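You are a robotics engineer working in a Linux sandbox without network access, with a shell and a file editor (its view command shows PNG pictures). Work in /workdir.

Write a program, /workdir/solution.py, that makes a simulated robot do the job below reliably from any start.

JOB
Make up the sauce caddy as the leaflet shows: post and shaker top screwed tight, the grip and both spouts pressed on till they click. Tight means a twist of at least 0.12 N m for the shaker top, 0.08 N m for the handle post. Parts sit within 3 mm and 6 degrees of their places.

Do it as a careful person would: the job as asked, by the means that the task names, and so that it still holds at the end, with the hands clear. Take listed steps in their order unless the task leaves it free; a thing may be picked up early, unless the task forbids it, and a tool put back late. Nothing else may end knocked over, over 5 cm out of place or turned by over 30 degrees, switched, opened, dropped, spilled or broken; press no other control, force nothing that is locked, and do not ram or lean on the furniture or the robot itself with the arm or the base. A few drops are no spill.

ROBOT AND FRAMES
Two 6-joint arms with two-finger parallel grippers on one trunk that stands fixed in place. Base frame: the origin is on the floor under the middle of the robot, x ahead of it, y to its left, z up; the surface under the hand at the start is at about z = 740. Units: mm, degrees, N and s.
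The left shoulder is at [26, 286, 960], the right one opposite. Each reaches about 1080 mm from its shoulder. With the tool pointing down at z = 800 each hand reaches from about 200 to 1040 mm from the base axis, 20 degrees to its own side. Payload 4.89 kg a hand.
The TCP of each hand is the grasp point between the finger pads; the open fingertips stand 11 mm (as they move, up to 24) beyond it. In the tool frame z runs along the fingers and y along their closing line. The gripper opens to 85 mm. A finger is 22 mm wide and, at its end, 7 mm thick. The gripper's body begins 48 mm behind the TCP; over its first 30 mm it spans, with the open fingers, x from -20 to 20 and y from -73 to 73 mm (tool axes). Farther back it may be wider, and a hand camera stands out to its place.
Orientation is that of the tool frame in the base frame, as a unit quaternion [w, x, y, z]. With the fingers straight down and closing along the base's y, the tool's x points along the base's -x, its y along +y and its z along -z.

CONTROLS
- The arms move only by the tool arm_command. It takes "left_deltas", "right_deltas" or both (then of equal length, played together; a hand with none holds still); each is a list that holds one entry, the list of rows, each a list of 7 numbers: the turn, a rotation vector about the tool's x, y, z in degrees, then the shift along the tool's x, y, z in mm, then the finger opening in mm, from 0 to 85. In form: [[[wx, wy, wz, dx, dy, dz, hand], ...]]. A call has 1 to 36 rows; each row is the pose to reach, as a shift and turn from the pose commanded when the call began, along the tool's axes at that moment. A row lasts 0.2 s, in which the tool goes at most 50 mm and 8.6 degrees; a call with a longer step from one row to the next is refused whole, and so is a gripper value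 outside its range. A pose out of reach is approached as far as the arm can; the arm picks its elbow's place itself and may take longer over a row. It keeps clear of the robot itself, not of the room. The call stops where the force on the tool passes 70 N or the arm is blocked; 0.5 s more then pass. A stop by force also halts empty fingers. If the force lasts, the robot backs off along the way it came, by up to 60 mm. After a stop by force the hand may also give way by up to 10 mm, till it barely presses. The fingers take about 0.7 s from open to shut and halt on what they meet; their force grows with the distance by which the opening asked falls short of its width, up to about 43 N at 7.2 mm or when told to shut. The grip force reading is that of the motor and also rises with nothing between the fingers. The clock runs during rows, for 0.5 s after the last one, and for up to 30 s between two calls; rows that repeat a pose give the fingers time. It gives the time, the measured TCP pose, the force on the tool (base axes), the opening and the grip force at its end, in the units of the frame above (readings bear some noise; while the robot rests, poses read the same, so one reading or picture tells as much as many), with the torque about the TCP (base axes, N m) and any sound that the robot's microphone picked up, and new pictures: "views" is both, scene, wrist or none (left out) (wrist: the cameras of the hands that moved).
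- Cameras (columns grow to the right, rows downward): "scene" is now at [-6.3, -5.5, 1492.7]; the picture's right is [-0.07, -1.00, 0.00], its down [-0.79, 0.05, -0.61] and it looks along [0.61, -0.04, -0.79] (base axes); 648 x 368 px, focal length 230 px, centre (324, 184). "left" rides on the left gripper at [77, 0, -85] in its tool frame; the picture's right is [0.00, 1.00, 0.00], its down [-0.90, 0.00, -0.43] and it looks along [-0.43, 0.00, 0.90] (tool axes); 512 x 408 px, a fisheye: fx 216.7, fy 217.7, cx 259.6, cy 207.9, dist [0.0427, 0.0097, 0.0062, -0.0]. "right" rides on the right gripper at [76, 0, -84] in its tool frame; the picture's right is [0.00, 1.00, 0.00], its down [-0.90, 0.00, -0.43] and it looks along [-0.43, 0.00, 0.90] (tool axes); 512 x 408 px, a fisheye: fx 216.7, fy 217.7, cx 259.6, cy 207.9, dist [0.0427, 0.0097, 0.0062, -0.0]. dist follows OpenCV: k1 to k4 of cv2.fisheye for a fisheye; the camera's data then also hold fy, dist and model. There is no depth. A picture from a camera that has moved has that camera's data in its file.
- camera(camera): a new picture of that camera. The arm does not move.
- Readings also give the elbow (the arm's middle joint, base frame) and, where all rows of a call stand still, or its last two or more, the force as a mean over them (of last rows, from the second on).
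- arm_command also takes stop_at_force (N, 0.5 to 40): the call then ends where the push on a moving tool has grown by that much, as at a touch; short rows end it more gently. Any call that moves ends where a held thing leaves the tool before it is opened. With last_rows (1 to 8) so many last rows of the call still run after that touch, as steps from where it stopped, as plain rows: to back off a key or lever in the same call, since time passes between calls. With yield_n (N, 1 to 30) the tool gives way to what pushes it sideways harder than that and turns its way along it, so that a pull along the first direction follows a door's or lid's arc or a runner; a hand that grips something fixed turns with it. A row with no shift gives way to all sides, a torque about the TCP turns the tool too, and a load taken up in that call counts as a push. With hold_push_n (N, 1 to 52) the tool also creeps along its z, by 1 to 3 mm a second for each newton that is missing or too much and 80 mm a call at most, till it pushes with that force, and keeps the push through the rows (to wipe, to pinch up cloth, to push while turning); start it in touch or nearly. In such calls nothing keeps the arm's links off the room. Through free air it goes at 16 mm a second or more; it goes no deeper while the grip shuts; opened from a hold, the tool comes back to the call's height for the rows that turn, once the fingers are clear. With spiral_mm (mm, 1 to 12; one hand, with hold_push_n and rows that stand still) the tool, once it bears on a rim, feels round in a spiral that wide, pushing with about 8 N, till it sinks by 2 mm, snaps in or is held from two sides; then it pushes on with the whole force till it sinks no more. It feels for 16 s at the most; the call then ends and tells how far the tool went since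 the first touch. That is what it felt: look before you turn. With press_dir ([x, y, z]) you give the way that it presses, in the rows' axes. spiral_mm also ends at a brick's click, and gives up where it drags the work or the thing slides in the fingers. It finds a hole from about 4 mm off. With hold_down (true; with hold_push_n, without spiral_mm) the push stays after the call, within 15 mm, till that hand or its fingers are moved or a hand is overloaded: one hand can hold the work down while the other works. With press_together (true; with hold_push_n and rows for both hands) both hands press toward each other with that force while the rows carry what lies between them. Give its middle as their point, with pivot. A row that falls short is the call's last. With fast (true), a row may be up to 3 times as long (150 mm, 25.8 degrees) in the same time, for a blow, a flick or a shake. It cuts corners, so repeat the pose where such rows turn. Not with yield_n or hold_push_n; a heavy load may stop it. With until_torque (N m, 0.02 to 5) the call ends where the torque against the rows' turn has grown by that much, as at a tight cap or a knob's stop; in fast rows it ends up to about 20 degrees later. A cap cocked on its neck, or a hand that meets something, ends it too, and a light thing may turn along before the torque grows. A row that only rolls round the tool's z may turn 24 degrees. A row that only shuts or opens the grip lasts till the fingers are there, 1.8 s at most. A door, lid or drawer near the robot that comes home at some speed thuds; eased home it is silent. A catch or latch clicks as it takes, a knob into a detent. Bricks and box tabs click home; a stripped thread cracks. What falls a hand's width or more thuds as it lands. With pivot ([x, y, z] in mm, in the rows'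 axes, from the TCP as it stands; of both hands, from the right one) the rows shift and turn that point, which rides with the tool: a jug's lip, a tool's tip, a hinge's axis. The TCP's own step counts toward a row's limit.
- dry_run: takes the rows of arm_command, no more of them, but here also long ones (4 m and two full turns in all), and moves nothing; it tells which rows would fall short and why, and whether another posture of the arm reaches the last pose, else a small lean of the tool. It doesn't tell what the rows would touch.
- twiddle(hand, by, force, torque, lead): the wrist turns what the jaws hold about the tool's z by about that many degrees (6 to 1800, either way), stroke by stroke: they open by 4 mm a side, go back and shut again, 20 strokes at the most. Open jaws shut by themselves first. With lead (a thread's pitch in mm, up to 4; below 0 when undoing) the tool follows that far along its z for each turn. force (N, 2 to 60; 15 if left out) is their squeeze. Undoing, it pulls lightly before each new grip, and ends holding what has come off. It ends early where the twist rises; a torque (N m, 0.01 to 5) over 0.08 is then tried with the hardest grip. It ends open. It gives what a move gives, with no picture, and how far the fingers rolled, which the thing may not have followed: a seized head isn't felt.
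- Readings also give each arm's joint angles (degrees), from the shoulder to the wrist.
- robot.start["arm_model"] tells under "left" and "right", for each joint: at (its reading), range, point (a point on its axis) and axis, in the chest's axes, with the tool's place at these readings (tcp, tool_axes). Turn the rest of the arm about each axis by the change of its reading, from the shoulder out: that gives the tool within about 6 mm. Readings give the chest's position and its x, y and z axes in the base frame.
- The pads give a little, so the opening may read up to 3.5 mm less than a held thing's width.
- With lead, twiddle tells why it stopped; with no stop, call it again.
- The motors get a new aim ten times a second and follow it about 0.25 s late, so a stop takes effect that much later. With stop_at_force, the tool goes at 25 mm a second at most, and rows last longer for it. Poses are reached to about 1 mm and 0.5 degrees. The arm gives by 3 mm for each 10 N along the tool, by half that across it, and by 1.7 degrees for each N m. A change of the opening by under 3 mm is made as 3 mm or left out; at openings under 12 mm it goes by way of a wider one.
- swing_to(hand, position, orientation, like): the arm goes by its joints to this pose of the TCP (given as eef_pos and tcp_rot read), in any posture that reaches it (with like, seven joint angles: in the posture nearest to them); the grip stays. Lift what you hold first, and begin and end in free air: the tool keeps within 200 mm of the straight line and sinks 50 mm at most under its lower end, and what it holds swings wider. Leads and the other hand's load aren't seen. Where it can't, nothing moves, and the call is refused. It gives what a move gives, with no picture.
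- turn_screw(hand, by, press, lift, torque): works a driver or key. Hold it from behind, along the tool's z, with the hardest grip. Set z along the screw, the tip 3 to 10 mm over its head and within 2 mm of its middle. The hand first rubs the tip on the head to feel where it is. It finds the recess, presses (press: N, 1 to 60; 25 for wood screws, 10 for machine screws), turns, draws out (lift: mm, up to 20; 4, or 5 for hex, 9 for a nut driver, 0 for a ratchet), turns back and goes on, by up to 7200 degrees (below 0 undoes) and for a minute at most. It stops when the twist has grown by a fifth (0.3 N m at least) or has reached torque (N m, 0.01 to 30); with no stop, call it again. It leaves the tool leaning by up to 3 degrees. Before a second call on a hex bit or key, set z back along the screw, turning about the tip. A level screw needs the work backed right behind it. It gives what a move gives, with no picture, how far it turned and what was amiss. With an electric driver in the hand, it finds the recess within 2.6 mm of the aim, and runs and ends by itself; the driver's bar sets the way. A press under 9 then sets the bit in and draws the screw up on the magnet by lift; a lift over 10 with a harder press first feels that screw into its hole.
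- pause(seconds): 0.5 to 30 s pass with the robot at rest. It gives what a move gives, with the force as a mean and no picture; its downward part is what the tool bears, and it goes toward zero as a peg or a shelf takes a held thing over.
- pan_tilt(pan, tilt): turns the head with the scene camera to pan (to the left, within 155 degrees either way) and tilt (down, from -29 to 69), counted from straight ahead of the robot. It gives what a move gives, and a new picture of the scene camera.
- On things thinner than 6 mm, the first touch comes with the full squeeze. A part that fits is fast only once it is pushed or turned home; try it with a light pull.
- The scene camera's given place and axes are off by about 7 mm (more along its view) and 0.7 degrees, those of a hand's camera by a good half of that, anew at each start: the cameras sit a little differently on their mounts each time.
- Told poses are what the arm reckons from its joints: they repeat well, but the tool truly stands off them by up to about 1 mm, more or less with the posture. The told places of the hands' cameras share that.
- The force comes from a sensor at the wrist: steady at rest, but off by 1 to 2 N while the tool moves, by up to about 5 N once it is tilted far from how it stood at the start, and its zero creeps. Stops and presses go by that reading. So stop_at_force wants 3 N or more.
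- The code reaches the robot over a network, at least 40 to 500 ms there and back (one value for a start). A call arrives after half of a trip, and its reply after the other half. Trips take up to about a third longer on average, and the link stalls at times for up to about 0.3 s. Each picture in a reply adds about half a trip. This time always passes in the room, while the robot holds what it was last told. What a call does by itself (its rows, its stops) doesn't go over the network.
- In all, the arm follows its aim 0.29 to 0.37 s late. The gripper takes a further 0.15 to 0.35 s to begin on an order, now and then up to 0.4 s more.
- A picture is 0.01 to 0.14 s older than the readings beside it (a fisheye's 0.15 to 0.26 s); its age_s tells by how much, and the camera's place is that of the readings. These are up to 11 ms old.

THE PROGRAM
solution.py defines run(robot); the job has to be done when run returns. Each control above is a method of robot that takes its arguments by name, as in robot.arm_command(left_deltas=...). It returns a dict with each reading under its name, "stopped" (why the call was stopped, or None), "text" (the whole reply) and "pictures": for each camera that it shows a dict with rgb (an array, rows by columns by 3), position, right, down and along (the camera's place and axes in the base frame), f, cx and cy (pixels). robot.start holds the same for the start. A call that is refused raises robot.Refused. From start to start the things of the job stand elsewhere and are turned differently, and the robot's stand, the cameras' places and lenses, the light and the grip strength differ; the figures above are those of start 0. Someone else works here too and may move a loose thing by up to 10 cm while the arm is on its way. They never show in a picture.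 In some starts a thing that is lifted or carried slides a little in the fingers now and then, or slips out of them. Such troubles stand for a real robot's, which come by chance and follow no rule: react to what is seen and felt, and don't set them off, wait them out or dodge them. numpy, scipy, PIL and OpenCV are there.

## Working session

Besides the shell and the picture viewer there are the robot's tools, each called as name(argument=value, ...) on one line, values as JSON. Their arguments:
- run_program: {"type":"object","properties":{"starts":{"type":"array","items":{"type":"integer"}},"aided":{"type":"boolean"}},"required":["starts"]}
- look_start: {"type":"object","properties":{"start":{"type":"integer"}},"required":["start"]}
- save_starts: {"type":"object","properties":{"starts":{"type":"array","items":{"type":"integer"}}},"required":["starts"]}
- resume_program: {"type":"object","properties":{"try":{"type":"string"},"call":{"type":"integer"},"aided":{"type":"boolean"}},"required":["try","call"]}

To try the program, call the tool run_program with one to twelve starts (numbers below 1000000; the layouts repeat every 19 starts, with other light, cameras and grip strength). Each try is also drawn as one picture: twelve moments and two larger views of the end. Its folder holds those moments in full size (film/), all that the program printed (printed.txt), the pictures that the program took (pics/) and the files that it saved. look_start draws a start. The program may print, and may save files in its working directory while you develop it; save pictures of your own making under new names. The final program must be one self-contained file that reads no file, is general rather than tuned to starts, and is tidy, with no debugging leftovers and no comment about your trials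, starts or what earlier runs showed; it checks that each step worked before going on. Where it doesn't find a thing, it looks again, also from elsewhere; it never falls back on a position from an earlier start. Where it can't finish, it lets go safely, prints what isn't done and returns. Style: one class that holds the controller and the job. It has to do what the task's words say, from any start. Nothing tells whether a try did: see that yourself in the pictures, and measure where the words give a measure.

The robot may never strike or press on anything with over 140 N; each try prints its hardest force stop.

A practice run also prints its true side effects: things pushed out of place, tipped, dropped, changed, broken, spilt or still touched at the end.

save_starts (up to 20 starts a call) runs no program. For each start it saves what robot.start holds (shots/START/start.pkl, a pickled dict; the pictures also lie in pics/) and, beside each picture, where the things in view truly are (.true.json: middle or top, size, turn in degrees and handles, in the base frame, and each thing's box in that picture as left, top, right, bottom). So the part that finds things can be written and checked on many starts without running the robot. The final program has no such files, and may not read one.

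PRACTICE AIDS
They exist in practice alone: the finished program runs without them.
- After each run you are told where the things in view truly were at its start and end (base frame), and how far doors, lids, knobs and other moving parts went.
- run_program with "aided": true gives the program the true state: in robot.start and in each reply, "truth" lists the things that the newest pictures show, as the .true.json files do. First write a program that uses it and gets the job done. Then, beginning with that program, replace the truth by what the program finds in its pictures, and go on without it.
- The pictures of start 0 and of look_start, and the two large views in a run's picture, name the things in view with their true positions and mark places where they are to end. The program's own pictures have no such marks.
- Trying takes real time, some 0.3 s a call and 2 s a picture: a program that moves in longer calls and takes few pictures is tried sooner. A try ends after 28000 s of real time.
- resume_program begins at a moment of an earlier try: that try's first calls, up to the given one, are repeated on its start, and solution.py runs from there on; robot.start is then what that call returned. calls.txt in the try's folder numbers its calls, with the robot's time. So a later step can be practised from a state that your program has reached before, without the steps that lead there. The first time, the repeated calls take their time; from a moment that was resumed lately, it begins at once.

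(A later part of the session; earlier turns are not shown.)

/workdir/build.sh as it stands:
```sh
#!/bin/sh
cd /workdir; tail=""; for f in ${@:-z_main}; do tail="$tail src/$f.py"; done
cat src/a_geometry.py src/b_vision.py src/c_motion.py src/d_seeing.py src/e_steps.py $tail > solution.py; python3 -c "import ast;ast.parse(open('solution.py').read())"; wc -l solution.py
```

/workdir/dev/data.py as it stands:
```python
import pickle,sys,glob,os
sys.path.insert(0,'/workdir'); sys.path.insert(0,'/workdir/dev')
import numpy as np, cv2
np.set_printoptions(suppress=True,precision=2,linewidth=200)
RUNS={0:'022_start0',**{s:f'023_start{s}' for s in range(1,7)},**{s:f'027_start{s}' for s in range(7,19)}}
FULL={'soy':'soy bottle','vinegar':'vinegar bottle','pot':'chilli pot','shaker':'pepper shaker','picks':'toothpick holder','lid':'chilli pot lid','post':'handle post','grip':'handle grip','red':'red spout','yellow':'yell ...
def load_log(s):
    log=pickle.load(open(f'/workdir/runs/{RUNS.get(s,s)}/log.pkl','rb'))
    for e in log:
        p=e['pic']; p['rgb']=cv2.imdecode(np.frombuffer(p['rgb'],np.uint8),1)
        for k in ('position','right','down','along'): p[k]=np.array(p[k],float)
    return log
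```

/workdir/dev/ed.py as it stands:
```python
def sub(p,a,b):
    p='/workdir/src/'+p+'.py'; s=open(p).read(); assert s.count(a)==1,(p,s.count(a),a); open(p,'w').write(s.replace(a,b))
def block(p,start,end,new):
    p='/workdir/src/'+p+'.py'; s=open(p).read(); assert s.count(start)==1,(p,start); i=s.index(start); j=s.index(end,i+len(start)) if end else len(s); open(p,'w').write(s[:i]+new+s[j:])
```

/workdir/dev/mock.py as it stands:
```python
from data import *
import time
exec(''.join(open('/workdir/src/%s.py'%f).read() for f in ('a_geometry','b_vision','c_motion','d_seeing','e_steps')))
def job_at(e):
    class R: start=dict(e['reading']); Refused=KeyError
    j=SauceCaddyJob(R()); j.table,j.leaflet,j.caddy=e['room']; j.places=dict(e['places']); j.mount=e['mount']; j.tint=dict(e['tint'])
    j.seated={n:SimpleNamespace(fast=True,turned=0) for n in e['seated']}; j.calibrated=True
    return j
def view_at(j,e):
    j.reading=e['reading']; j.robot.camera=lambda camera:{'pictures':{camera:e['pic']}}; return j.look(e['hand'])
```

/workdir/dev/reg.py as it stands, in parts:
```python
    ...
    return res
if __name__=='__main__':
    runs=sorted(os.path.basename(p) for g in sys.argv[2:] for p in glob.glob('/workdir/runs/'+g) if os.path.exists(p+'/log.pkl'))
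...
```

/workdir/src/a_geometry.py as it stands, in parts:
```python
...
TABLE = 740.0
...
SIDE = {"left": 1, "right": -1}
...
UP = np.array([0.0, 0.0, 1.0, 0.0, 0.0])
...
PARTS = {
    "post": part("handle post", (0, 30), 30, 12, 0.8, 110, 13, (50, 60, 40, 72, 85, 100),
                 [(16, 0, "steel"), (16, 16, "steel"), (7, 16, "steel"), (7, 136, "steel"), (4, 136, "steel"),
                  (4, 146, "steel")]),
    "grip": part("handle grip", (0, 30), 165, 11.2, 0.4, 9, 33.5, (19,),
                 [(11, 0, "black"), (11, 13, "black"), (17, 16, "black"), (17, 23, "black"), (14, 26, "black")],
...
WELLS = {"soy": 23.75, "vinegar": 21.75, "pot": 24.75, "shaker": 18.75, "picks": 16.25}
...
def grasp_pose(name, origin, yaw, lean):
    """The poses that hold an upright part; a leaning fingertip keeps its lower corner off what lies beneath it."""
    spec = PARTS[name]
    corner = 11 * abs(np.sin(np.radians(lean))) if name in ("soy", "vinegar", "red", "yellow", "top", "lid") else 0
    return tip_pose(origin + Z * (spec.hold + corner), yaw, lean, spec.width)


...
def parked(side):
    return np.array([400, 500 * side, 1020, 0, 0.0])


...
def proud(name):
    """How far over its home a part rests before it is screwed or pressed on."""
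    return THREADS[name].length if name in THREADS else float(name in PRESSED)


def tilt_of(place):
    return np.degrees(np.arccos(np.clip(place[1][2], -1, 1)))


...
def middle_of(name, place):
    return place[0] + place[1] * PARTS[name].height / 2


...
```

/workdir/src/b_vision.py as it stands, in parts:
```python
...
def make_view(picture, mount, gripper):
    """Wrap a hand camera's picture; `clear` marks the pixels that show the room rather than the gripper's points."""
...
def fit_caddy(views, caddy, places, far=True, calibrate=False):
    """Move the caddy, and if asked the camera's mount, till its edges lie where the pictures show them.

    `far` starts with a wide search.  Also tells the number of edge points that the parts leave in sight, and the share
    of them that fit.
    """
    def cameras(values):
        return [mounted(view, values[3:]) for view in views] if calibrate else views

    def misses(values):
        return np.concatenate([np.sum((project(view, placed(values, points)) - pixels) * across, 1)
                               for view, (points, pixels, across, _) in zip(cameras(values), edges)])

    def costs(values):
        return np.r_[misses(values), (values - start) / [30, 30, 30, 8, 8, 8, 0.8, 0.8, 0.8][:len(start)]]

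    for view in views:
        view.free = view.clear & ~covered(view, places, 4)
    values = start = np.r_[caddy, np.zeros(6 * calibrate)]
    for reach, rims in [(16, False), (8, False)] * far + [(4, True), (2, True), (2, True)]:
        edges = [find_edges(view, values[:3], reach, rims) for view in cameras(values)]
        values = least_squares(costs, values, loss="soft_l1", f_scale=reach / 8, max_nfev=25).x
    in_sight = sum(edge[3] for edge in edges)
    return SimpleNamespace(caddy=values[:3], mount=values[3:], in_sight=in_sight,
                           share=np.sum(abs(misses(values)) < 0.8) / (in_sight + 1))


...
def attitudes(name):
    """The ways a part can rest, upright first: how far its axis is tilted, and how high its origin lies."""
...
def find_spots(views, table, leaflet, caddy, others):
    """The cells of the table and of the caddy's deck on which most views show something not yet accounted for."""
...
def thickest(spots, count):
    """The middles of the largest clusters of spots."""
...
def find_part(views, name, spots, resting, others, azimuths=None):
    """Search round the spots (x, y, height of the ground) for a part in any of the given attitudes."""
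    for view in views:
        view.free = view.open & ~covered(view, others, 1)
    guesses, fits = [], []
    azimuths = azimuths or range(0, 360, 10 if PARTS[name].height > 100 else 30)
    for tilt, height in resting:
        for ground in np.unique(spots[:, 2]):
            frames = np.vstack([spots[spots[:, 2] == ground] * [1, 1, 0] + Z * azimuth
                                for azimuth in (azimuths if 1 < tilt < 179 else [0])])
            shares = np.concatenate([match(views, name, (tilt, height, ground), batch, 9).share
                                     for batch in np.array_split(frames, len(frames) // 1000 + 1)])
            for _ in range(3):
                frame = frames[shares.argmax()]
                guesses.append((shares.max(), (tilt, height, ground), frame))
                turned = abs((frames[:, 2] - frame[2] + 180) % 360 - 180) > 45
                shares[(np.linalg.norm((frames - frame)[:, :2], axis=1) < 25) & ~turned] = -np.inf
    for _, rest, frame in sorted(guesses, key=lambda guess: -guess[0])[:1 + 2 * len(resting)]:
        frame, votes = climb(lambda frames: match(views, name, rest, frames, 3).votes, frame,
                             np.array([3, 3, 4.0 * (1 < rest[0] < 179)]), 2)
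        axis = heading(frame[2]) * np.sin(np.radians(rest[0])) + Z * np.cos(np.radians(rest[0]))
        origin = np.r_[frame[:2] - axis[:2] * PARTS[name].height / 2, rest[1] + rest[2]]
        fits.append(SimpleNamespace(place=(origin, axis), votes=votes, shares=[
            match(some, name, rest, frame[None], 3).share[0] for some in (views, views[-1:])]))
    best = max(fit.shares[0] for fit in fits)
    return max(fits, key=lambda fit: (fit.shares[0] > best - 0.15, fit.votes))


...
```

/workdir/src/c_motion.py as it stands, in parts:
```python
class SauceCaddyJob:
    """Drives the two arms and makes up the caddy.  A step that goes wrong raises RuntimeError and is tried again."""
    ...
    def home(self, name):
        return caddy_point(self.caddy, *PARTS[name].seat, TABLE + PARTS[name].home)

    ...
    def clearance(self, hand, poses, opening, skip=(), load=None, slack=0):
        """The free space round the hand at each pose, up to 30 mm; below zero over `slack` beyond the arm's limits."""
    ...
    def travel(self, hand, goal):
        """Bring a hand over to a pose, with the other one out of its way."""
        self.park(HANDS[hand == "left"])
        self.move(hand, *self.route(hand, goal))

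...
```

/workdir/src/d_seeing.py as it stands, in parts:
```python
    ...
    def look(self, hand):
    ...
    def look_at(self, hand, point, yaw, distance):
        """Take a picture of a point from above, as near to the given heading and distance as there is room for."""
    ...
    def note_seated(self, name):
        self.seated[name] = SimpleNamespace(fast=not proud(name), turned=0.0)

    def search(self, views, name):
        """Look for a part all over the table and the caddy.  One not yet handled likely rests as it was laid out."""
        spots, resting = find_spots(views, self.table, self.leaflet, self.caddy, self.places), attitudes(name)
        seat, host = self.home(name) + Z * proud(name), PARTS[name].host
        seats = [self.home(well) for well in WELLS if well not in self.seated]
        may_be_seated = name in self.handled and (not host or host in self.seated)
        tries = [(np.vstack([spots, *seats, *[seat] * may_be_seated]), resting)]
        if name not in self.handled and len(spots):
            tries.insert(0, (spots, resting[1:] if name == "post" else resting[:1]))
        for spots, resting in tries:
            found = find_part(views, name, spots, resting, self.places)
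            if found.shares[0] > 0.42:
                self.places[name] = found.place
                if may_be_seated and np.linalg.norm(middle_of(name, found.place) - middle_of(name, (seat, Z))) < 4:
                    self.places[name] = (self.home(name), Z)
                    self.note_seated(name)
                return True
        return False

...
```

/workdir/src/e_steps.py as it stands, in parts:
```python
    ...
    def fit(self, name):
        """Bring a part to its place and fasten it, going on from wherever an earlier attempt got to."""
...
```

```bash
cd /workdir/runs; grep -n "==\|DROP\|Setback\|find shaker\|true" 036_start30/trace.txt | tail -50; echo; grep -n "==\|DROP\|Setback\|find red\|true" 036_start35/trace.txt | tail -60
```

```text
108:== fetch vinegar call 286 t 475.8 pic 44
111:== aim vinegar call 299 t 492.9 pic 46
116:== verify vinegar call 306 t 503.5 pic 47
120:== fetch red call 309 t 505.4 pic 48
123:== aim red call 322 t 522.8 pic 50
125:DROP red from [ 613.2 -197.8  181.9] call 324
126:Setback: dropped.
128:== survey call 328 t 532.8 pic 50
134:    find shaker 12 25 [766.  193.5 776.5] tilt 0 0.90 0.00 err [ 0.  -0.5  0.5] 0
140:  true red [588.0, -160.0, 756.0] 0 | seen [ 587.5 -161.2  756.5] 0
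141:== fetch red call 370 t 588.1 pic 62
144:== aim red call 385 t 614.1 pic 64
155:== verify red call 409 t 649.0 pic 65
159:== fetch yellow call 412 t 650.9 pic 66
162:== aim yellow call 424 t 669.8 pic 68
173:== verify yellow call 446 t 701.3 pic 69
177:== fetch pot call 449 t 703.4 pic 70
180:== aim pot call 464 t 727.0 pic 72
185:== verify pot call 471 t 739.9 pic 73
189:== fetch shaker call 474 t 742.7 pic 74
190:    find shaker 1 25 [766.8 194.2 776.5] tilt 0 0.91 0.91 err [0.8 0.2 0.5] 0
191:    find shaker 2 25 [766.8 194.2 776.5] tilt 0 0.93 0.91 err [0.8 0.2 0.5] 0
192:== aim shaker call 487 t 761.7 pic 76
194:DROP shaker from [682.7 -20.5  81.2] call 489
195:Setback: dropped.
197:== survey call 493 t 774.0 pic 76
206:    find shaker 12 56 [682.2 -19.4 786.5] tilt 0 0.24 -0.09 err [-0.8 -0.4  0.5] 0
207:    find shaker 16 44 [682.2 -19.4 786.5] tilt 0 0.23 0.18 err [-0.8 -0.4  0.5] 0
208:  true shaker [683.0, -19.0, 786.0] 0 | seen -
209:Setback: not in sight: pepper shaker.
211:== survey call 549 t 857.4 pic 92
220:    find shaker 12 39 [682.2 -19.5 786.5] tilt 0 0.22 -0.15 err [-0.8 -0.5  0.5] 0
221:    find shaker 16 35 [682.2 -19.5 786.5] tilt 0 0.22 0.21 err [-0.8 -0.5  0.5] 0
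222:  true shaker [683.0, -19.0, 786.0] 0 | seen -
223:Setback: not in sight: pepper shaker.
225:== survey call 607 t 945.1 pic 108
234:    find shaker 12 55 [682.1 -19.4 786.5] tilt 0 0.22 -0.04 err [-0.9 -0.4  0.5] 0
235:    find shaker 16 42 [682.1 -19.4 786.5] tilt 0 0.22 0.14 err [-0.9 -0.4  0.5] 0
236:  true shaker [683.0, -19.0, 786.0] 0 | seen -
237:Setback: not in sight: pepper shaker.
239:== survey call 665 t 1028.2 pic 124
248:    find shaker 12 46 [682.1 -19.3 786.5] tilt 0 0.23 -0.09 err [-0.9 -0.3  0.5] 0
249:    find shaker 16 40 [682.1 -20.  786.5] tilt 0 0.24 0.19 err [-0.9 -1.   0.5] 0
250:  true shaker [683.0, -19.0, 786.0] 0 | seen -
251:Setback: not in sight: pepper shaker.
253:== survey call 723 t 1113.8 pic 140
262:    find shaker 12 37 [682.2 -19.4 786.5] tilt 0 0.21 -0.27 err [-0.8 -0.4  0.5] 0
263:    find shaker 16 37 [682.2 -19.4 786.5] tilt 0 0.21 0.20 err [-0.8 -0.4  0.5] 0
264:  true shaker [683.0, -19.0, 786.0] 0 | seen -
265:Setback: not in sight: pepper shaker.

60:== fetch grip call 167 t 321.9 pic 22
63:== aim grip call 180 t 342.4 pic 24
73:== verify grip call 201 t 377.0 pic 25
77:== fetch soy call 204 t 378.9 pic 26
80:== aim soy call 217 t 397.2 pic 28
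82:DROP soy from [648.  -94.8  61.5] call 219
83:Setback: dropped.
85:== survey call 223 t 407.2 pic 28
93:    find red 12 25 [ 514.  -194.2  756.5] tilt 0 0.85 0.75 err [-1.  -0.2  0.5] 0
97:  true soy [648.0, -94.0, 824.0] 0 | seen [647.5 -93.8 824. ] 0
98:== fetch soy call 265 t 471.2 pic 40
101:== aim soy call 280 t 499.6 pic 42
106:== verify soy call 287 t 510.5 pic 43
110:== fetch vinegar call 290 t 512.6 pic 44
113:== aim vinegar call 305 t 536.7 pic 46
118:== verify vinegar call 312 t 549.8 pic 47
122:== fetch red call 315 t 551.9 pic 48
123:    find red 1 25 [ 516.2 -192.8  756.5] tilt 0 0.84 0.84 err [1.2 1.2 0.5] 0
124:    find red 2 25 [ 517.  -192.8  756.5] tilt 0 0.86 0.84 err [2.  1.2 0.5] 0
125:== aim red call 328 t 571.9 pic 50
127:DROP red from [ 516.9 -192.3   61.6] call 330
128:Setback: dropped.
130:== survey call 334 t 579.8 pic 50
141:    find red 12 75 [ 506.5 -162.   756.5] tilt 0 0.77 0.52 err [-0.5 -8.   2.5] 90
142:  true red [507.0, -154.0, 754.0] 90 | seen [ 506.5 -162.   756.5] 0
143:== fetch red call 376 t 643.0 pic 62
144:    find red 1 25 [ 511.  -157.5  756.5] tilt 0 0.79 0.79 err [ 4.  -3.5  2.5] 90
145:    find red 2 25 [ 511.8 -158.2  756.5] tilt 0 0.81 0.78 err [ 4.8 -4.2  2.5] 90
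146:Setback: the fingers closed to 36.3 mm, not on the red spout.
148:== survey call 390 t 667.5 pic 64
159:    find red 12 25 [ 509.5 -163.5  756.5] tilt 0 0.71 0.44 err [-1.5 -8.5  2.5] 90
160:  true red [511.0, -155.0, 754.0] 90 | seen [ 509.5 -163.5  756.5] 0
161:== fetch red call 432 t 730.3 pic 76
162:    find red 1 25 [ 514.  -159.   756.5] tilt 0 0.78 0.78 err [ 3.  -4.   2.5] 90
163:    find red 2 25 [ 515.5 -159.   756.5] tilt 0 0.78 0.73 err [ 4.5 -4.   2.5] 90
164:== aim red call 442 t 746.4 pic 78
198:Setback: the red spout did not go into its place.
201:== survey call 542 t 889.6 pic 79
212:    find red 12 74 [ 511.  -162.8  756.5] tilt 0 0.71 0.41 err [-1.  -8.8  2.5] 88
213:  true red [512.0, -154.0, 754.0] 88 | seen [ 511.  -162.8  756.5] 0
214:== fetch red call 584 t 953.7 pic 91
215:    find red 1 25 [ 514.  -159.   756.5] tilt 0 0.72 0.72 err [ 2.  -5.   2.5] 88
216:    find red 2 25 [ 514.  -158.2  756.5] tilt 0 0.75 0.70 err [ 2.  -4.2  2.5] 88
217:== aim red call 594 t 969.3 pic 93
251:Setback: the red spout did not go into its place.
254:== survey call 694 t 1111.7 pic 94
265:    find red 12 79 [ 510.2 -162.   756.5] tilt 0 0.73 0.52 err [-1.8 -9.   2.5] 90
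266:  true red [512.0, -153.0, 754.0] 90 | seen [ 510.2 -162.   756.5] 0
267:== fetch red call 736 t 1174.2 pic 106
268:    find red 1 25 [ 513.2 -156.8  756.5] tilt 0 0.74 0.74 err [ 1.2 -3.8  2.5] 90
269:    find red 2 25 [ 513.2 -156.8  756.5] tilt 0 0.74 0.69 err [ 1.2 -3.8  2.5] 90
270:Setback: the fingers closed to 30.7 mm, not on the red spout.
272:== survey call 748 t 1195.3 pic 108
283:    find red 12 25 [ 509.5 -161.2  756.5] tilt 0 0.70 0.47 err [-1.5 -8.2  2.5] 90
284:  true red [511.0, -153.0, 754.0] 90 | seen [ 509.5 -161.2  756.5] 0
285:== fetch red call 790 t 1257.2 pic 120
286:    find red 1 25 [ 508.8 -164.2  756.5] tilt 0 0.70 0.70 err [ -2.2 -11.2   2.5] 90
287:    find red 2 25 [ 508.8 -164.2  756.5] tilt 0 0.72 0.69 err [ -2.2 -11.2   2.5] 90
288:== aim red call 802 t 1276.9 pic 122
322:Setback: the red spout did not go into its place.
```

```bash
cd /workdir/dev; cat > t8.py <<'EOF'
import sys,re
from multiprocessing import Pool
from data import *
src=''.join(open('/workdir/src/%s.py'%f).read() for f in ('a_geometry','b_vision','c_motion','d_seeing','e_steps'))
i=src.index("    best = max(fit.shares[0] for fit in fits)"); j=src.index("\n\n",i)
exec(src[:i]+"    return fits"+src[j:])
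def job_at(e):
    class R: start=dict(e['reading']); Refused=KeyError
    j=SauceCaddyJob(R()); j.table,j.leaflet,j.caddy=e['room']; j.places=dict(e['places']); j.mount=e['mount']; j.tint=dict(e['tint'])
    j.seated={n:SimpleNamespace(fast=True,turned=0) for n in e['seated']}; j.calibrated=True
    return j
def view_at(j,e):
    j.reading=e['reading']; j.robot.camera=lambda camera:{'pictures':{camera:e['pic']}}; return j.look(e['hand'])
def one(run):
    log=load_log(run); out=[]; k=16; seen=set()
    while k<len(log)-12:
        if log[k]['tag']=='survey' and log[k-1]['tag']!='survey':
            es=log[k:k+12]; miss=[n for n in PARTS if n not in es[0]['places']]
            if len(miss)==1 and all(e['tag']=='survey' for e in es):
                n=miss[0]; j=job_at(es[0]); t=es[-1]['truth'][FULL[n]]
                key=(n,tuple(np.round(np.array(t['centre'])/15)))
                if key not in seen:
                    seen.add(key)
                    vs=[view_at(j,e) for e in es]
                    spots=find_spots(vs,j.table,j.leaflet,j.caddy,j.places)
                    seats=[j.home(w) for w in WELLS if w not in j.seated]
                    fits=find_part(vs,n,np.vstack([spots,*seats,j.home(n)+Z*proud(n)]),attitudes(n),j.places)
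                    out.append((run,n,t['tilt'],[(round(tilt_of(f.place)),float(np.linalg.norm(middle_of(n,f.place)-t['centre'])),float(f.votes),float(f.shares[0])) for f in fits]))
            k+=12
        else: k+=1
    return out
if __name__=='__main__':
    runs=sorted(os.path.basename(p) for g in sys.argv[1:] for p in glob.glob('/workdir/runs/'+g) if os.path.exists(p+'/log.pkl'))
    with Pool(2) as p: R=sum(p.map(one,runs,1),[])
    pickle.dump(R,open('/tmp/fits.pkl','wb'))
    for run,n,tilt,fits in R:
        best=max(f[3] for f in fits)
        a=max(fits,key=lambda f:(f[3]>best-0.15,f[2])); b=max(fits,key=lambda f:f[2]*abs(f[3]))
        f=lambda x:'tilt %d err %.0f v %.0f s %.2f'%x
        print(run,n,tilt,'|',f(a),*(('| NEW',f(b)) if a!=b else ()))
EOF
OMP_NUM_THREADS=1 timeout 570 python3 t8.py '033*' '034*' '035*' '036*'
```

```text
033_start23 red 0 | tilt 0 err 1 v 1627 s 0.84
033_start23 pot 0 | tilt 0 err 2 v 5975 s 0.62
033_start23 top 0 | tilt 0 err 2 v 583 s 0.69
033_start24 soy 0 | tilt 0 err 1 v 3470 s 0.68
033_start24 vinegar 0 | tilt 0 err 1 v 3332 s 0.80
033_start24 yellow 0 | tilt 0 err 3 v 920 s 0.79
033_start24 top 0 | tilt 0 err 0 v 2397 s 0.86
033_start25 post 0 | tilt 0 err 1 v 6120 s 0.65
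033_start25 red 79 | tilt 90 err 3 v 1131 s 0.69
033_start26 post 0 | tilt 0 err 1 v 5890 s 0.70
033_start26 soy 0 | tilt 0 err 1 v 7119 s 0.69
033_start26 shaker 0 | tilt 0 err 1 v 6298 s 0.88
033_start26 top 180 | tilt 180 err 1 v 2958 s 0.95
033_start26 top 180 | tilt 180 err 0 v 2890 s 0.92
033_start26 top 180 | tilt 180 err 0 v 2967 s 0.93
033_start26 top 180 | tilt 180 err 0 v 3007 s 0.92
033_start26 top 180 | tilt 180 err 1 v 3428 s 0.94
033_start26 top 90 | tilt 90 err 1 v 1184 s 0.86
033_start29 grip 0 | tilt 0 err 0 v 4399 s 0.76
033_start29 soy 90 | tilt 90 err 1 v 5831 s 0.57
033_start29 red 0 | tilt 0 err 1 v 1726 s 0.83
033_start29 top 0 | tilt 180 err 0 v 2173 s 0.75 | NEW tilt 0 err 2 v 2136 s 0.78
033_start34 soy 90 | tilt 90 err 1 v 7315 s 0.56
035_start23 red 90 | tilt 123 err 3 v 1065 s 0.70
035_start23 red 0 | tilt 0 err 1 v 1611 s 0.84
035_start23 pot 0 | tilt 0 err 2 v 6047 s 0.63
035_start23 top 0 | tilt 0 err 1 v 734 s 0.76
035_start23 top 66 | tilt 90 err 18 v 893 s 0.68
035_start25 post 0 | tilt 0 err 1 v 5782 s 0.61
035_start25 red 90 | tilt 90 err 1224 v 0 s 0.00
035_start26 post 0 | tilt 0 err 1 v 6047 s 0.72
035_start26 soy 0 | tilt 0 err 1 v 7278 s 0.72
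035_start26 shaker 0 | tilt 0 err 1 v 5446 s 0.88
035_start26 top 180 | tilt 180 err 1 v 3036 s 0.94
035_start26 top 180 | tilt 180 err 0 v 2348 s 0.90
035_start26 top 180 | tilt 180 err 1 v 3718 s 0.93
035_start26 top 180 | tilt 180 err 1 v 3639 s 0.91
035_start26 top 180 | tilt 180 err 1 v 3004 s 0.93
035_start26 top 180 | tilt 180 err 1 v 3058 s 0.93
035_start26 top 180 | tilt 180 err 1 v 3256 s 0.91
035_start26 top 180 | tilt 180 err 2 v 2740 s 0.90
035_start26 top 180 | tilt 180 err 2 v 2840 s 0.89
035_start26 top 180 | tilt 180 err 1 v 2872 s 0.89
035_start26 top 180 | tilt 180 err 3 v 2801 s 0.90
035_start26 top 180 | tilt 180 err 1 v 2952 s 0.95
035_start29 grip 0 | tilt 0 err 0 v 4508 s 0.80
035_start29 grip 68 | tilt 180 err 2 v 1954 s 0.61 | NEW tilt 69 err 2 v 1884 s 0.72
035_start29 grip 69 | tilt 180 err 3 v 1423 s 0.53 | NEW tilt 69 err 1 v 1350 s 0.67
035_start29 grip 90 | tilt 90 err 1 v 780 s 0.62
035_start29 soy 90 | tilt 90 err 1 v 5734 s 0.57
035_start29 red 123 | tilt 123 err 1 v 917 s 0.77
035_start34 soy 90 | tilt 90 err 1 v 7284 s 0.57
035_start34 shaker 90 | tilt 90 err 1 v 6673 s 0.86
036_start27 vinegar 90 | tilt 90 err 1 v 7269 s 0.84
036_start27 picks 90 | tilt 90 err 1538 v 0 s 0.00
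036_start28 soy 14 | tilt 0 err 13 v 2354 s 0.22 | NEW tilt 90 err 34 v 2105 s 0.26
036_start30 soy 0 | tilt 0 err 1 v 5894 s 0.75
036_start30 red 0 | tilt 0 err 1 v 1982 s 0.88
036_start30 shaker 0 | tilt 0 err 1 v 1498 s 0.24
036_start31 soy 90 | tilt 90 err 0 v 7427 s 0.58
036_start31 soy 90 | tilt 90 err 1 v 8863 s 0.59
036_start31 red 0 | tilt 0 err 2 v 2592 s 0.87
036_start31 picks 0 | tilt 0 err 1 v 4100 s 0.65
036_start32 post 0 | tilt 0 err 1 v 4653 s 0.61
036_start32 soy 0 | tilt 0 err 0 v 4645 s 0.78
036_start32 pot 0 | tilt 0 err 1 v 3533 s 0.78
036_start32 pot 0 | tilt 0 err 1 v 7407 s 0.78
036_start32 shaker 0 | tilt 0 err 1 v 4518 s 0.85
036_start33 grip 0 | tilt 0 err 1 v 1734 s 0.68
036_start33 red 0 | tilt 0 err 2 v 2671 s 0.81
036_start33 picks 90 | tilt 90 err 984 v 0 s 0.00
036_start35 soy 0 | tilt 0 err 1 v 4390 s 0.45
036_start35 red 90 | tilt 0 err 8 v 1902 s 0.76 | NEW tilt 90 err 1 v 1837 s 0.84
036_start36 vinegar 0 | tilt 0 err 1 v 5621 s 0.75
036_start36 shaker 90 | tilt 90 err 0 v 3655 s 0.58
036_start36 top 180 | tilt 90 err 26 v 753 s 0.70
```

```bash
cd /workdir/dev; cat > /tmp/e.py <<'EOF'
from ed import *
sub('b_vision','''    best = max(fit.shares[0] for fit in fits)
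    return max(fits, key=lambda fit: (fit.shares[0] > best - 0.15, fit.votes))
''','''    return max(fits, key=lambda fit: fit.votes * abs(fit.shares[0]))
''')
sub('d_seeing','''            if found.shares[0] > 0.42:
                self.places[name] = found.place
                if may_be_seated and np.linalg.norm(middle_of(name, found.place) - middle_of(name, (seat, Z))) < 4:
                    self.places[name] = (self.home(name), Z)
                    self.note_seated(name)
                return True
''','''            off_seat = np.linalg.norm(middle_of(name, found.place) - middle_of(name, (seat, Z)))
            if may_be_seated and off_seat < 4 and tilt_of(found.place) < 20 and found.shares[0] > 0.15:
                self.places[name] = (self.home(name), Z)
                self.note_seated(name)
                return True
            if found.shares[0] > 0.42:
                self.places[name] = found.place
                return True
''')
EOF
PYTHONPATH=. python3 /tmp/e.py; cd ..; awk 'length>120 {print FILENAME":"FNR": "length": "$0}' src/[a-e]_*.py; cd dev; OMP_NUM_THREADS=1 timeout 500 python3 reg.py /tmp/r.pkl '031*' '032*'
```

```text
src/a_geometry.py:238: 121:     other_hand = [(np.linalg.norm(point[:, :2] - parked(-SIDE[hand])[:2], axis=1) - 230) / 4 for point in (wrist, poses)]
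src/c_motion.py:170: 122:         gap = np.minimum(self.clearance(hand, poses, opening, skip), self.clearance(hand, poses + UP * 30, opening, skip))
src/c_motion.py:272: 122:         """Plan to swing a fallen part upright or nearer to it; failing that, to shift it as it lies, even by its ends."""
src/d_seeing.py:8: 123:         view = make_view(picture, self.mount[hand], position + points[(points[:, 0] < 25) & (points[:, 2] > -95)] @ axes.T)
src/d_seeing.py:50: 125:             views.append(self.look_at(hand, np.array([near + 200, y - 60 * SIDE[hand], TABLE]), 80 * SIDE[hand] + turn, 330))
src/d_seeing.py:117: 121:             for spot in thickest(find_spots(views, self.table, self.leaflet, self.caddy, self.places), len(missing) + 1):
src/e_steps.py:101: 122:             self.travel(hand, grasp_pose(name, origin + Z * (spec.height - spec.hold + height), plan.pick_yaw, plan.lean))
src/e_steps.py:179: 124:             return grasp_pose(name, centre + Z * thread.length * max(0, 1 - state.turned / thread.turn), yaws, strokes.lean)
survey post 0.76/0.85 e1.4/3.0 | grip 0.55/0.72 e1.1/2.1 | soy 0.17/0.74 e12.1/268.8 | vinegar 0.69/0.79 e0.9/1.5 | red 0.80/0.85 e1.6/2.8 | yellow 0.80/0.87 e1.1/2.1 | pot 0.40/0.77 e27.2/630.2 | shaker 0.74/0.85 e1.1/1.8 | picks 0.66/0.81 e1.4/2.8 | top 0.76/0.84 e1.2/2.8 | lid 0.73/0.81 e1.0/2.0
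stand1 post 0.80/0.89 e2.1/8.3
stand2 post 0.62/0.83 e2.4/16.4
fetch1 post 0.54/0.61 e1.1/2.4 | grip 0.75/0.81 e1.1/2.2 | soy 0.64/0.74 e1.1/2.4 | vinegar 0.66/0.73 e1.2/2.5 | red 0.83/0.85 e1.7/3.3 | yellow 0.82/0.88 e1.4/2.4 | pot 0.74/0.81 e1.6/3.6 | shaker 0.86/0.90 e1.4/2.7 | picks 0.75/0.80 e1.5/2.9 | top 0.76/0.90 e1.5/4.2 | lid 0.82/0.85 e1.3/2.9
fetch2 post 0.58/0.66 e1.2/2.3 | grip 0.77/0.85 e1.2/2.2 | soy 0.62/0.76 e1.0/2.4 | vinegar 0.68/0.74 e1.1/2.5 | red 0.81/0.84 e1.7/3.1 | yellow 0.82/0.86 e1.4/2.8 | pot 0.67/0.79 e1.4/3.6 | shaker 0.84/0.89 e1.4/2.6 | picks 0.75/0.80 e1.4/2.9 | top 0.59/0.87 e2.0/4.8 | lid 0.75/0.78 e1.1/2.6
stand2 031_start2 post True 0.87 0.80 err 4.0 15
survey 031_start6 pot False 0.40 0.40 err 630.2 15
survey 031_start8 soy False 0.17 0.17 err 268.8 15
fetch1 032_start14 top True 0.91 0.91 err 4.2 54
fetch2 032_start14 top True 0.89 0.82 err 4.8 55
stand1 032_start17 post True 0.90 0.90 err 7.1 16
stand1 032_start17 post True 0.87 0.87 err 8.3 42
stand2 032_start17 post True 0.89 0.86 err 16.4 43
fetch1 032_start19 pot True 0.85 0.85 err 3.6 56
fetch2 032_start19 pot True 0.85 0.83 err 3.6 57
stand2 032_start21 post True 0.81 0.69 err 7.4 17
```

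```bash
cd /workdir/dev; cat > /tmp/e.py <<'EOF'
from ed import *
sub('b_vision','''    return max(fits, key=lambda fit: fit.votes * abs(fit.shares[0]))
''','''    best = max(fit.shares[0] for fit in fits)
    return max(fits, key=lambda fit: (fit.shares[0] > best - 0.15, fit.votes * abs(fit.shares[0])))
''')
sub('a_geometry','''    other_hand = [(np.linalg.norm(point[:, :2] - parked(-SIDE[hand])[:2], axis=1) - 230) / 4 for point in (wrist, poses)]
''','''    other_hand = [(np.linalg.norm(point[:, :2] - parked(sign)[:2], axis=1) - 230) / 4 for point in (wrist, poses)]
''')
sub('c_motion','''        gap = np.minimum(self.clearance(hand, poses, opening, skip), self.clearance(hand, poses + UP * 30, opening, skip))
''','''        gap = np.minimum(*(self.clearance(hand, poses + UP * height, opening, skip) for height in (0, 30)))
''')
sub('c_motion','''"""Plan to swing a fallen part upright or nearer to it; failing that, to shift it as it lies, even by its ends."""''',
'''"""Plan to swing a fallen part upright or nearer to it, or else to shift it as it lies, even by its ends."""''')
sub('d_seeing','''        view = make_view(picture, self.mount[hand], position + points[(points[:, 0] < 25) & (points[:, 2] > -95)] @ axes.T)
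''','''        fingers = points[(points[:, 0] < 25) & (points[:, 2] > -95)]
        view = make_view(picture, self.mount[hand], position + fingers @ axes.T)
''')
sub('d_seeing','''            views.append(self.look_at(hand, np.array([near + 200, y - 60 * SIDE[hand], TABLE]), 80 * SIDE[hand] + turn, 330))
''','''            table_end = np.array([near + 200, y - 60 * SIDE[hand], TABLE])
            views.append(self.look_at(hand, table_end, 80 * SIDE[hand] + turn, 330))
''')
sub('d_seeing','''            for spot in thickest(find_spots(views, self.table, self.leaflet, self.caddy, self.places), len(missing) + 1):
''','''            spots = find_spots(views, self.table, self.leaflet, self.caddy, self.places)
            for spot in thickest(spots, len(missing) + 1):
''')
sub('e_steps','''            self.travel(hand, grasp_pose(name, origin + Z * (spec.height - spec.hold + height), plan.pick_yaw, plan.lean))
''','''            above = origin + Z * (spec.height - spec.hold + height)
            self.travel(hand, grasp_pose(name, above, plan.pick_yaw, plan.lean))
''')
sub('e_steps','''            return grasp_pose(name, centre + Z * thread.length * max(0, 1 - state.turned / thread.turn), yaws, strokes.lean)
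''','''            to_go = thread.length * max(0, 1 - state.turned / thread.turn)
            return grasp_pose(name, centre + Z * to_go, yaws, strokes.lean)
''')
EOF
PYTHONPATH=. python3 /tmp/e.py; cd ..; awk 'length>120 {print FILENAME":"FNR": "length": "$0}' src/[a-e]_*.py; cd dev; OMP_NUM_THREADS=1 timeout 500 python3 reg.py /tmp/r.pkl '031*' '032*'; grep -n "post" ../runs/032_start17/trace.txt | head -20
```

```text
survey post 0.76/0.85 e1.4/3.0 | grip 0.55/0.72 e1.1/2.1 | soy 0.41/0.74 e1.0/2.8 | vinegar 0.69/0.79 e0.9/1.5 | red 0.80/0.85 e1.6/2.8 | yellow 0.80/0.87 e1.1/2.1 | pot 0.73/0.77 e1.0/2.8 | shaker 0.74/0.85 e1.1/1.8 | picks 0.66/0.81 e1.4/2.8 | top 0.76/0.84 e1.2/2.8 | lid 0.73/0.81 e1.0/2.0
stand1 post 0.80/0.89 e2.1/8.3
stand2 post 0.62/0.83 e2.4/16.4
fetch1 post 0.54/0.61 e1.1/2.4 | grip 0.75/0.81 e1.1/2.2 | soy 0.64/0.74 e1.1/2.4 | vinegar 0.66/0.73 e1.2/2.5 | red 0.83/0.85 e1.7/3.3 | yellow 0.82/0.88 e1.4/2.4 | pot 0.74/0.81 e1.6/3.6 | shaker 0.86/0.90 e1.4/2.7 | picks 0.75/0.80 e1.5/2.9 | top 0.76/0.90 e1.5/4.2 | lid 0.82/0.85 e1.3/2.9
fetch2 post 0.58/0.66 e1.2/2.3 | grip 0.77/0.85 e1.2/2.2 | soy 0.62/0.76 e1.0/2.4 | vinegar 0.68/0.74 e1.1/2.5 | red 0.81/0.84 e1.7/3.1 | yellow 0.82/0.86 e1.4/2.8 | pot 0.67/0.79 e1.4/3.6 | shaker 0.84/0.89 e1.4/2.6 | picks 0.75/0.80 e1.4/2.9 | top 0.59/0.87 e2.0/4.8 | lid 0.75/0.78 e1.1/2.6
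stand2 031_start2 post True 0.87 0.80 err 4.0 15
survey 031_start8 soy False 0.41 0.41 err 2.2 15
fetch1 032_start14 top True 0.91 0.91 err 4.2 54
fetch2 032_start14 top True 0.89 0.82 err 4.8 55
stand1 032_start17 post True 0.90 0.90 err 7.1 16
stand1 032_start17 post True 0.87 0.87 err 8.3 42
stand2 032_start17 post True 0.89 0.86 err 16.4 43
fetch1 032_start19 pot True 0.85 0.85 err 3.6 56
fetch2 032_start19 pot True 0.85 0.83 err 3.6 57
stand2 032_start21 post True 0.81 0.69 err 7.4 17
14:    find post 12 106 [ 489.2 -224.   747. ] tilt 90 0.71 0.67 err [ 0.2 -1.   1. ] 90
17:== stand post call 54 t 74.1 pic 16
19:    find post 1 25 [ 475.8 -231.5  747. ] tilt 90 0.77 0.77 err [-13.2  -8.5   1. ] 90
20:Setback: the handle post is not where it was.
21:  in stand post 57 right [ 512.5 -211.3  875.6   30.3   -0.1] []
32:    find post 12 25 [ 490.8 -222.5  747. ] tilt 90 0.67 0.63 err [1.8 0.5 1. ] 90
35:== stand post call 101 t 148.1 pic 29
37:    find post 1 25 [ 478. -230.  747.] tilt 90 0.77 0.77 err [-11.  -7.   1.] 90
38:Setback: the handle post is not where it was.
39:  in stand post 104 right [ 513.4 -209.6  875.4   29.7    0.1] []
50:    find post 12 25 [ 490. -224.  747.] tilt 90 0.70 0.67 err [ 1. -1.  1.] 90
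53:== stand post call 148 t 216.8 pic 42
55:    find post 1 25 [ 481.8 -227.   747. ] tilt 90 0.73 0.73 err [-7.2 -4.   1. ] 90
57:    find post 2 25 [ 481.  -227.8  747. ] tilt 90 0.70 0.67 err [-8.  -4.8  1. ] 90
58:    feel post True [-28.4 -24.9  -9.2] [2.1, -3.9, 0.2]
59:== fetch post call 163 t 247.4 pic 44
60:    find post 1 25 [609.8 -72.9 843. ] tilt 0 0.54 0.54 err [-0.2 -0.9  0. ] 0
61:    find post 2 25 [609.8 -72.1 843. ] tilt 0 0.59 0.60 err [-0.2 -0.1  0. ] 0
62:== aim post call 178 t 272.9 pic 46
66:    feel post True [ 0.5 -0.1 11.9] [0.2, 1.1, 0.3]
```

```bash
cd /workdir; ./build.sh x_dev; df -h /workdir | tail -1
```

```text
1517 solution.py
/dev/vda        252G  5.8G   76G   8% /
```

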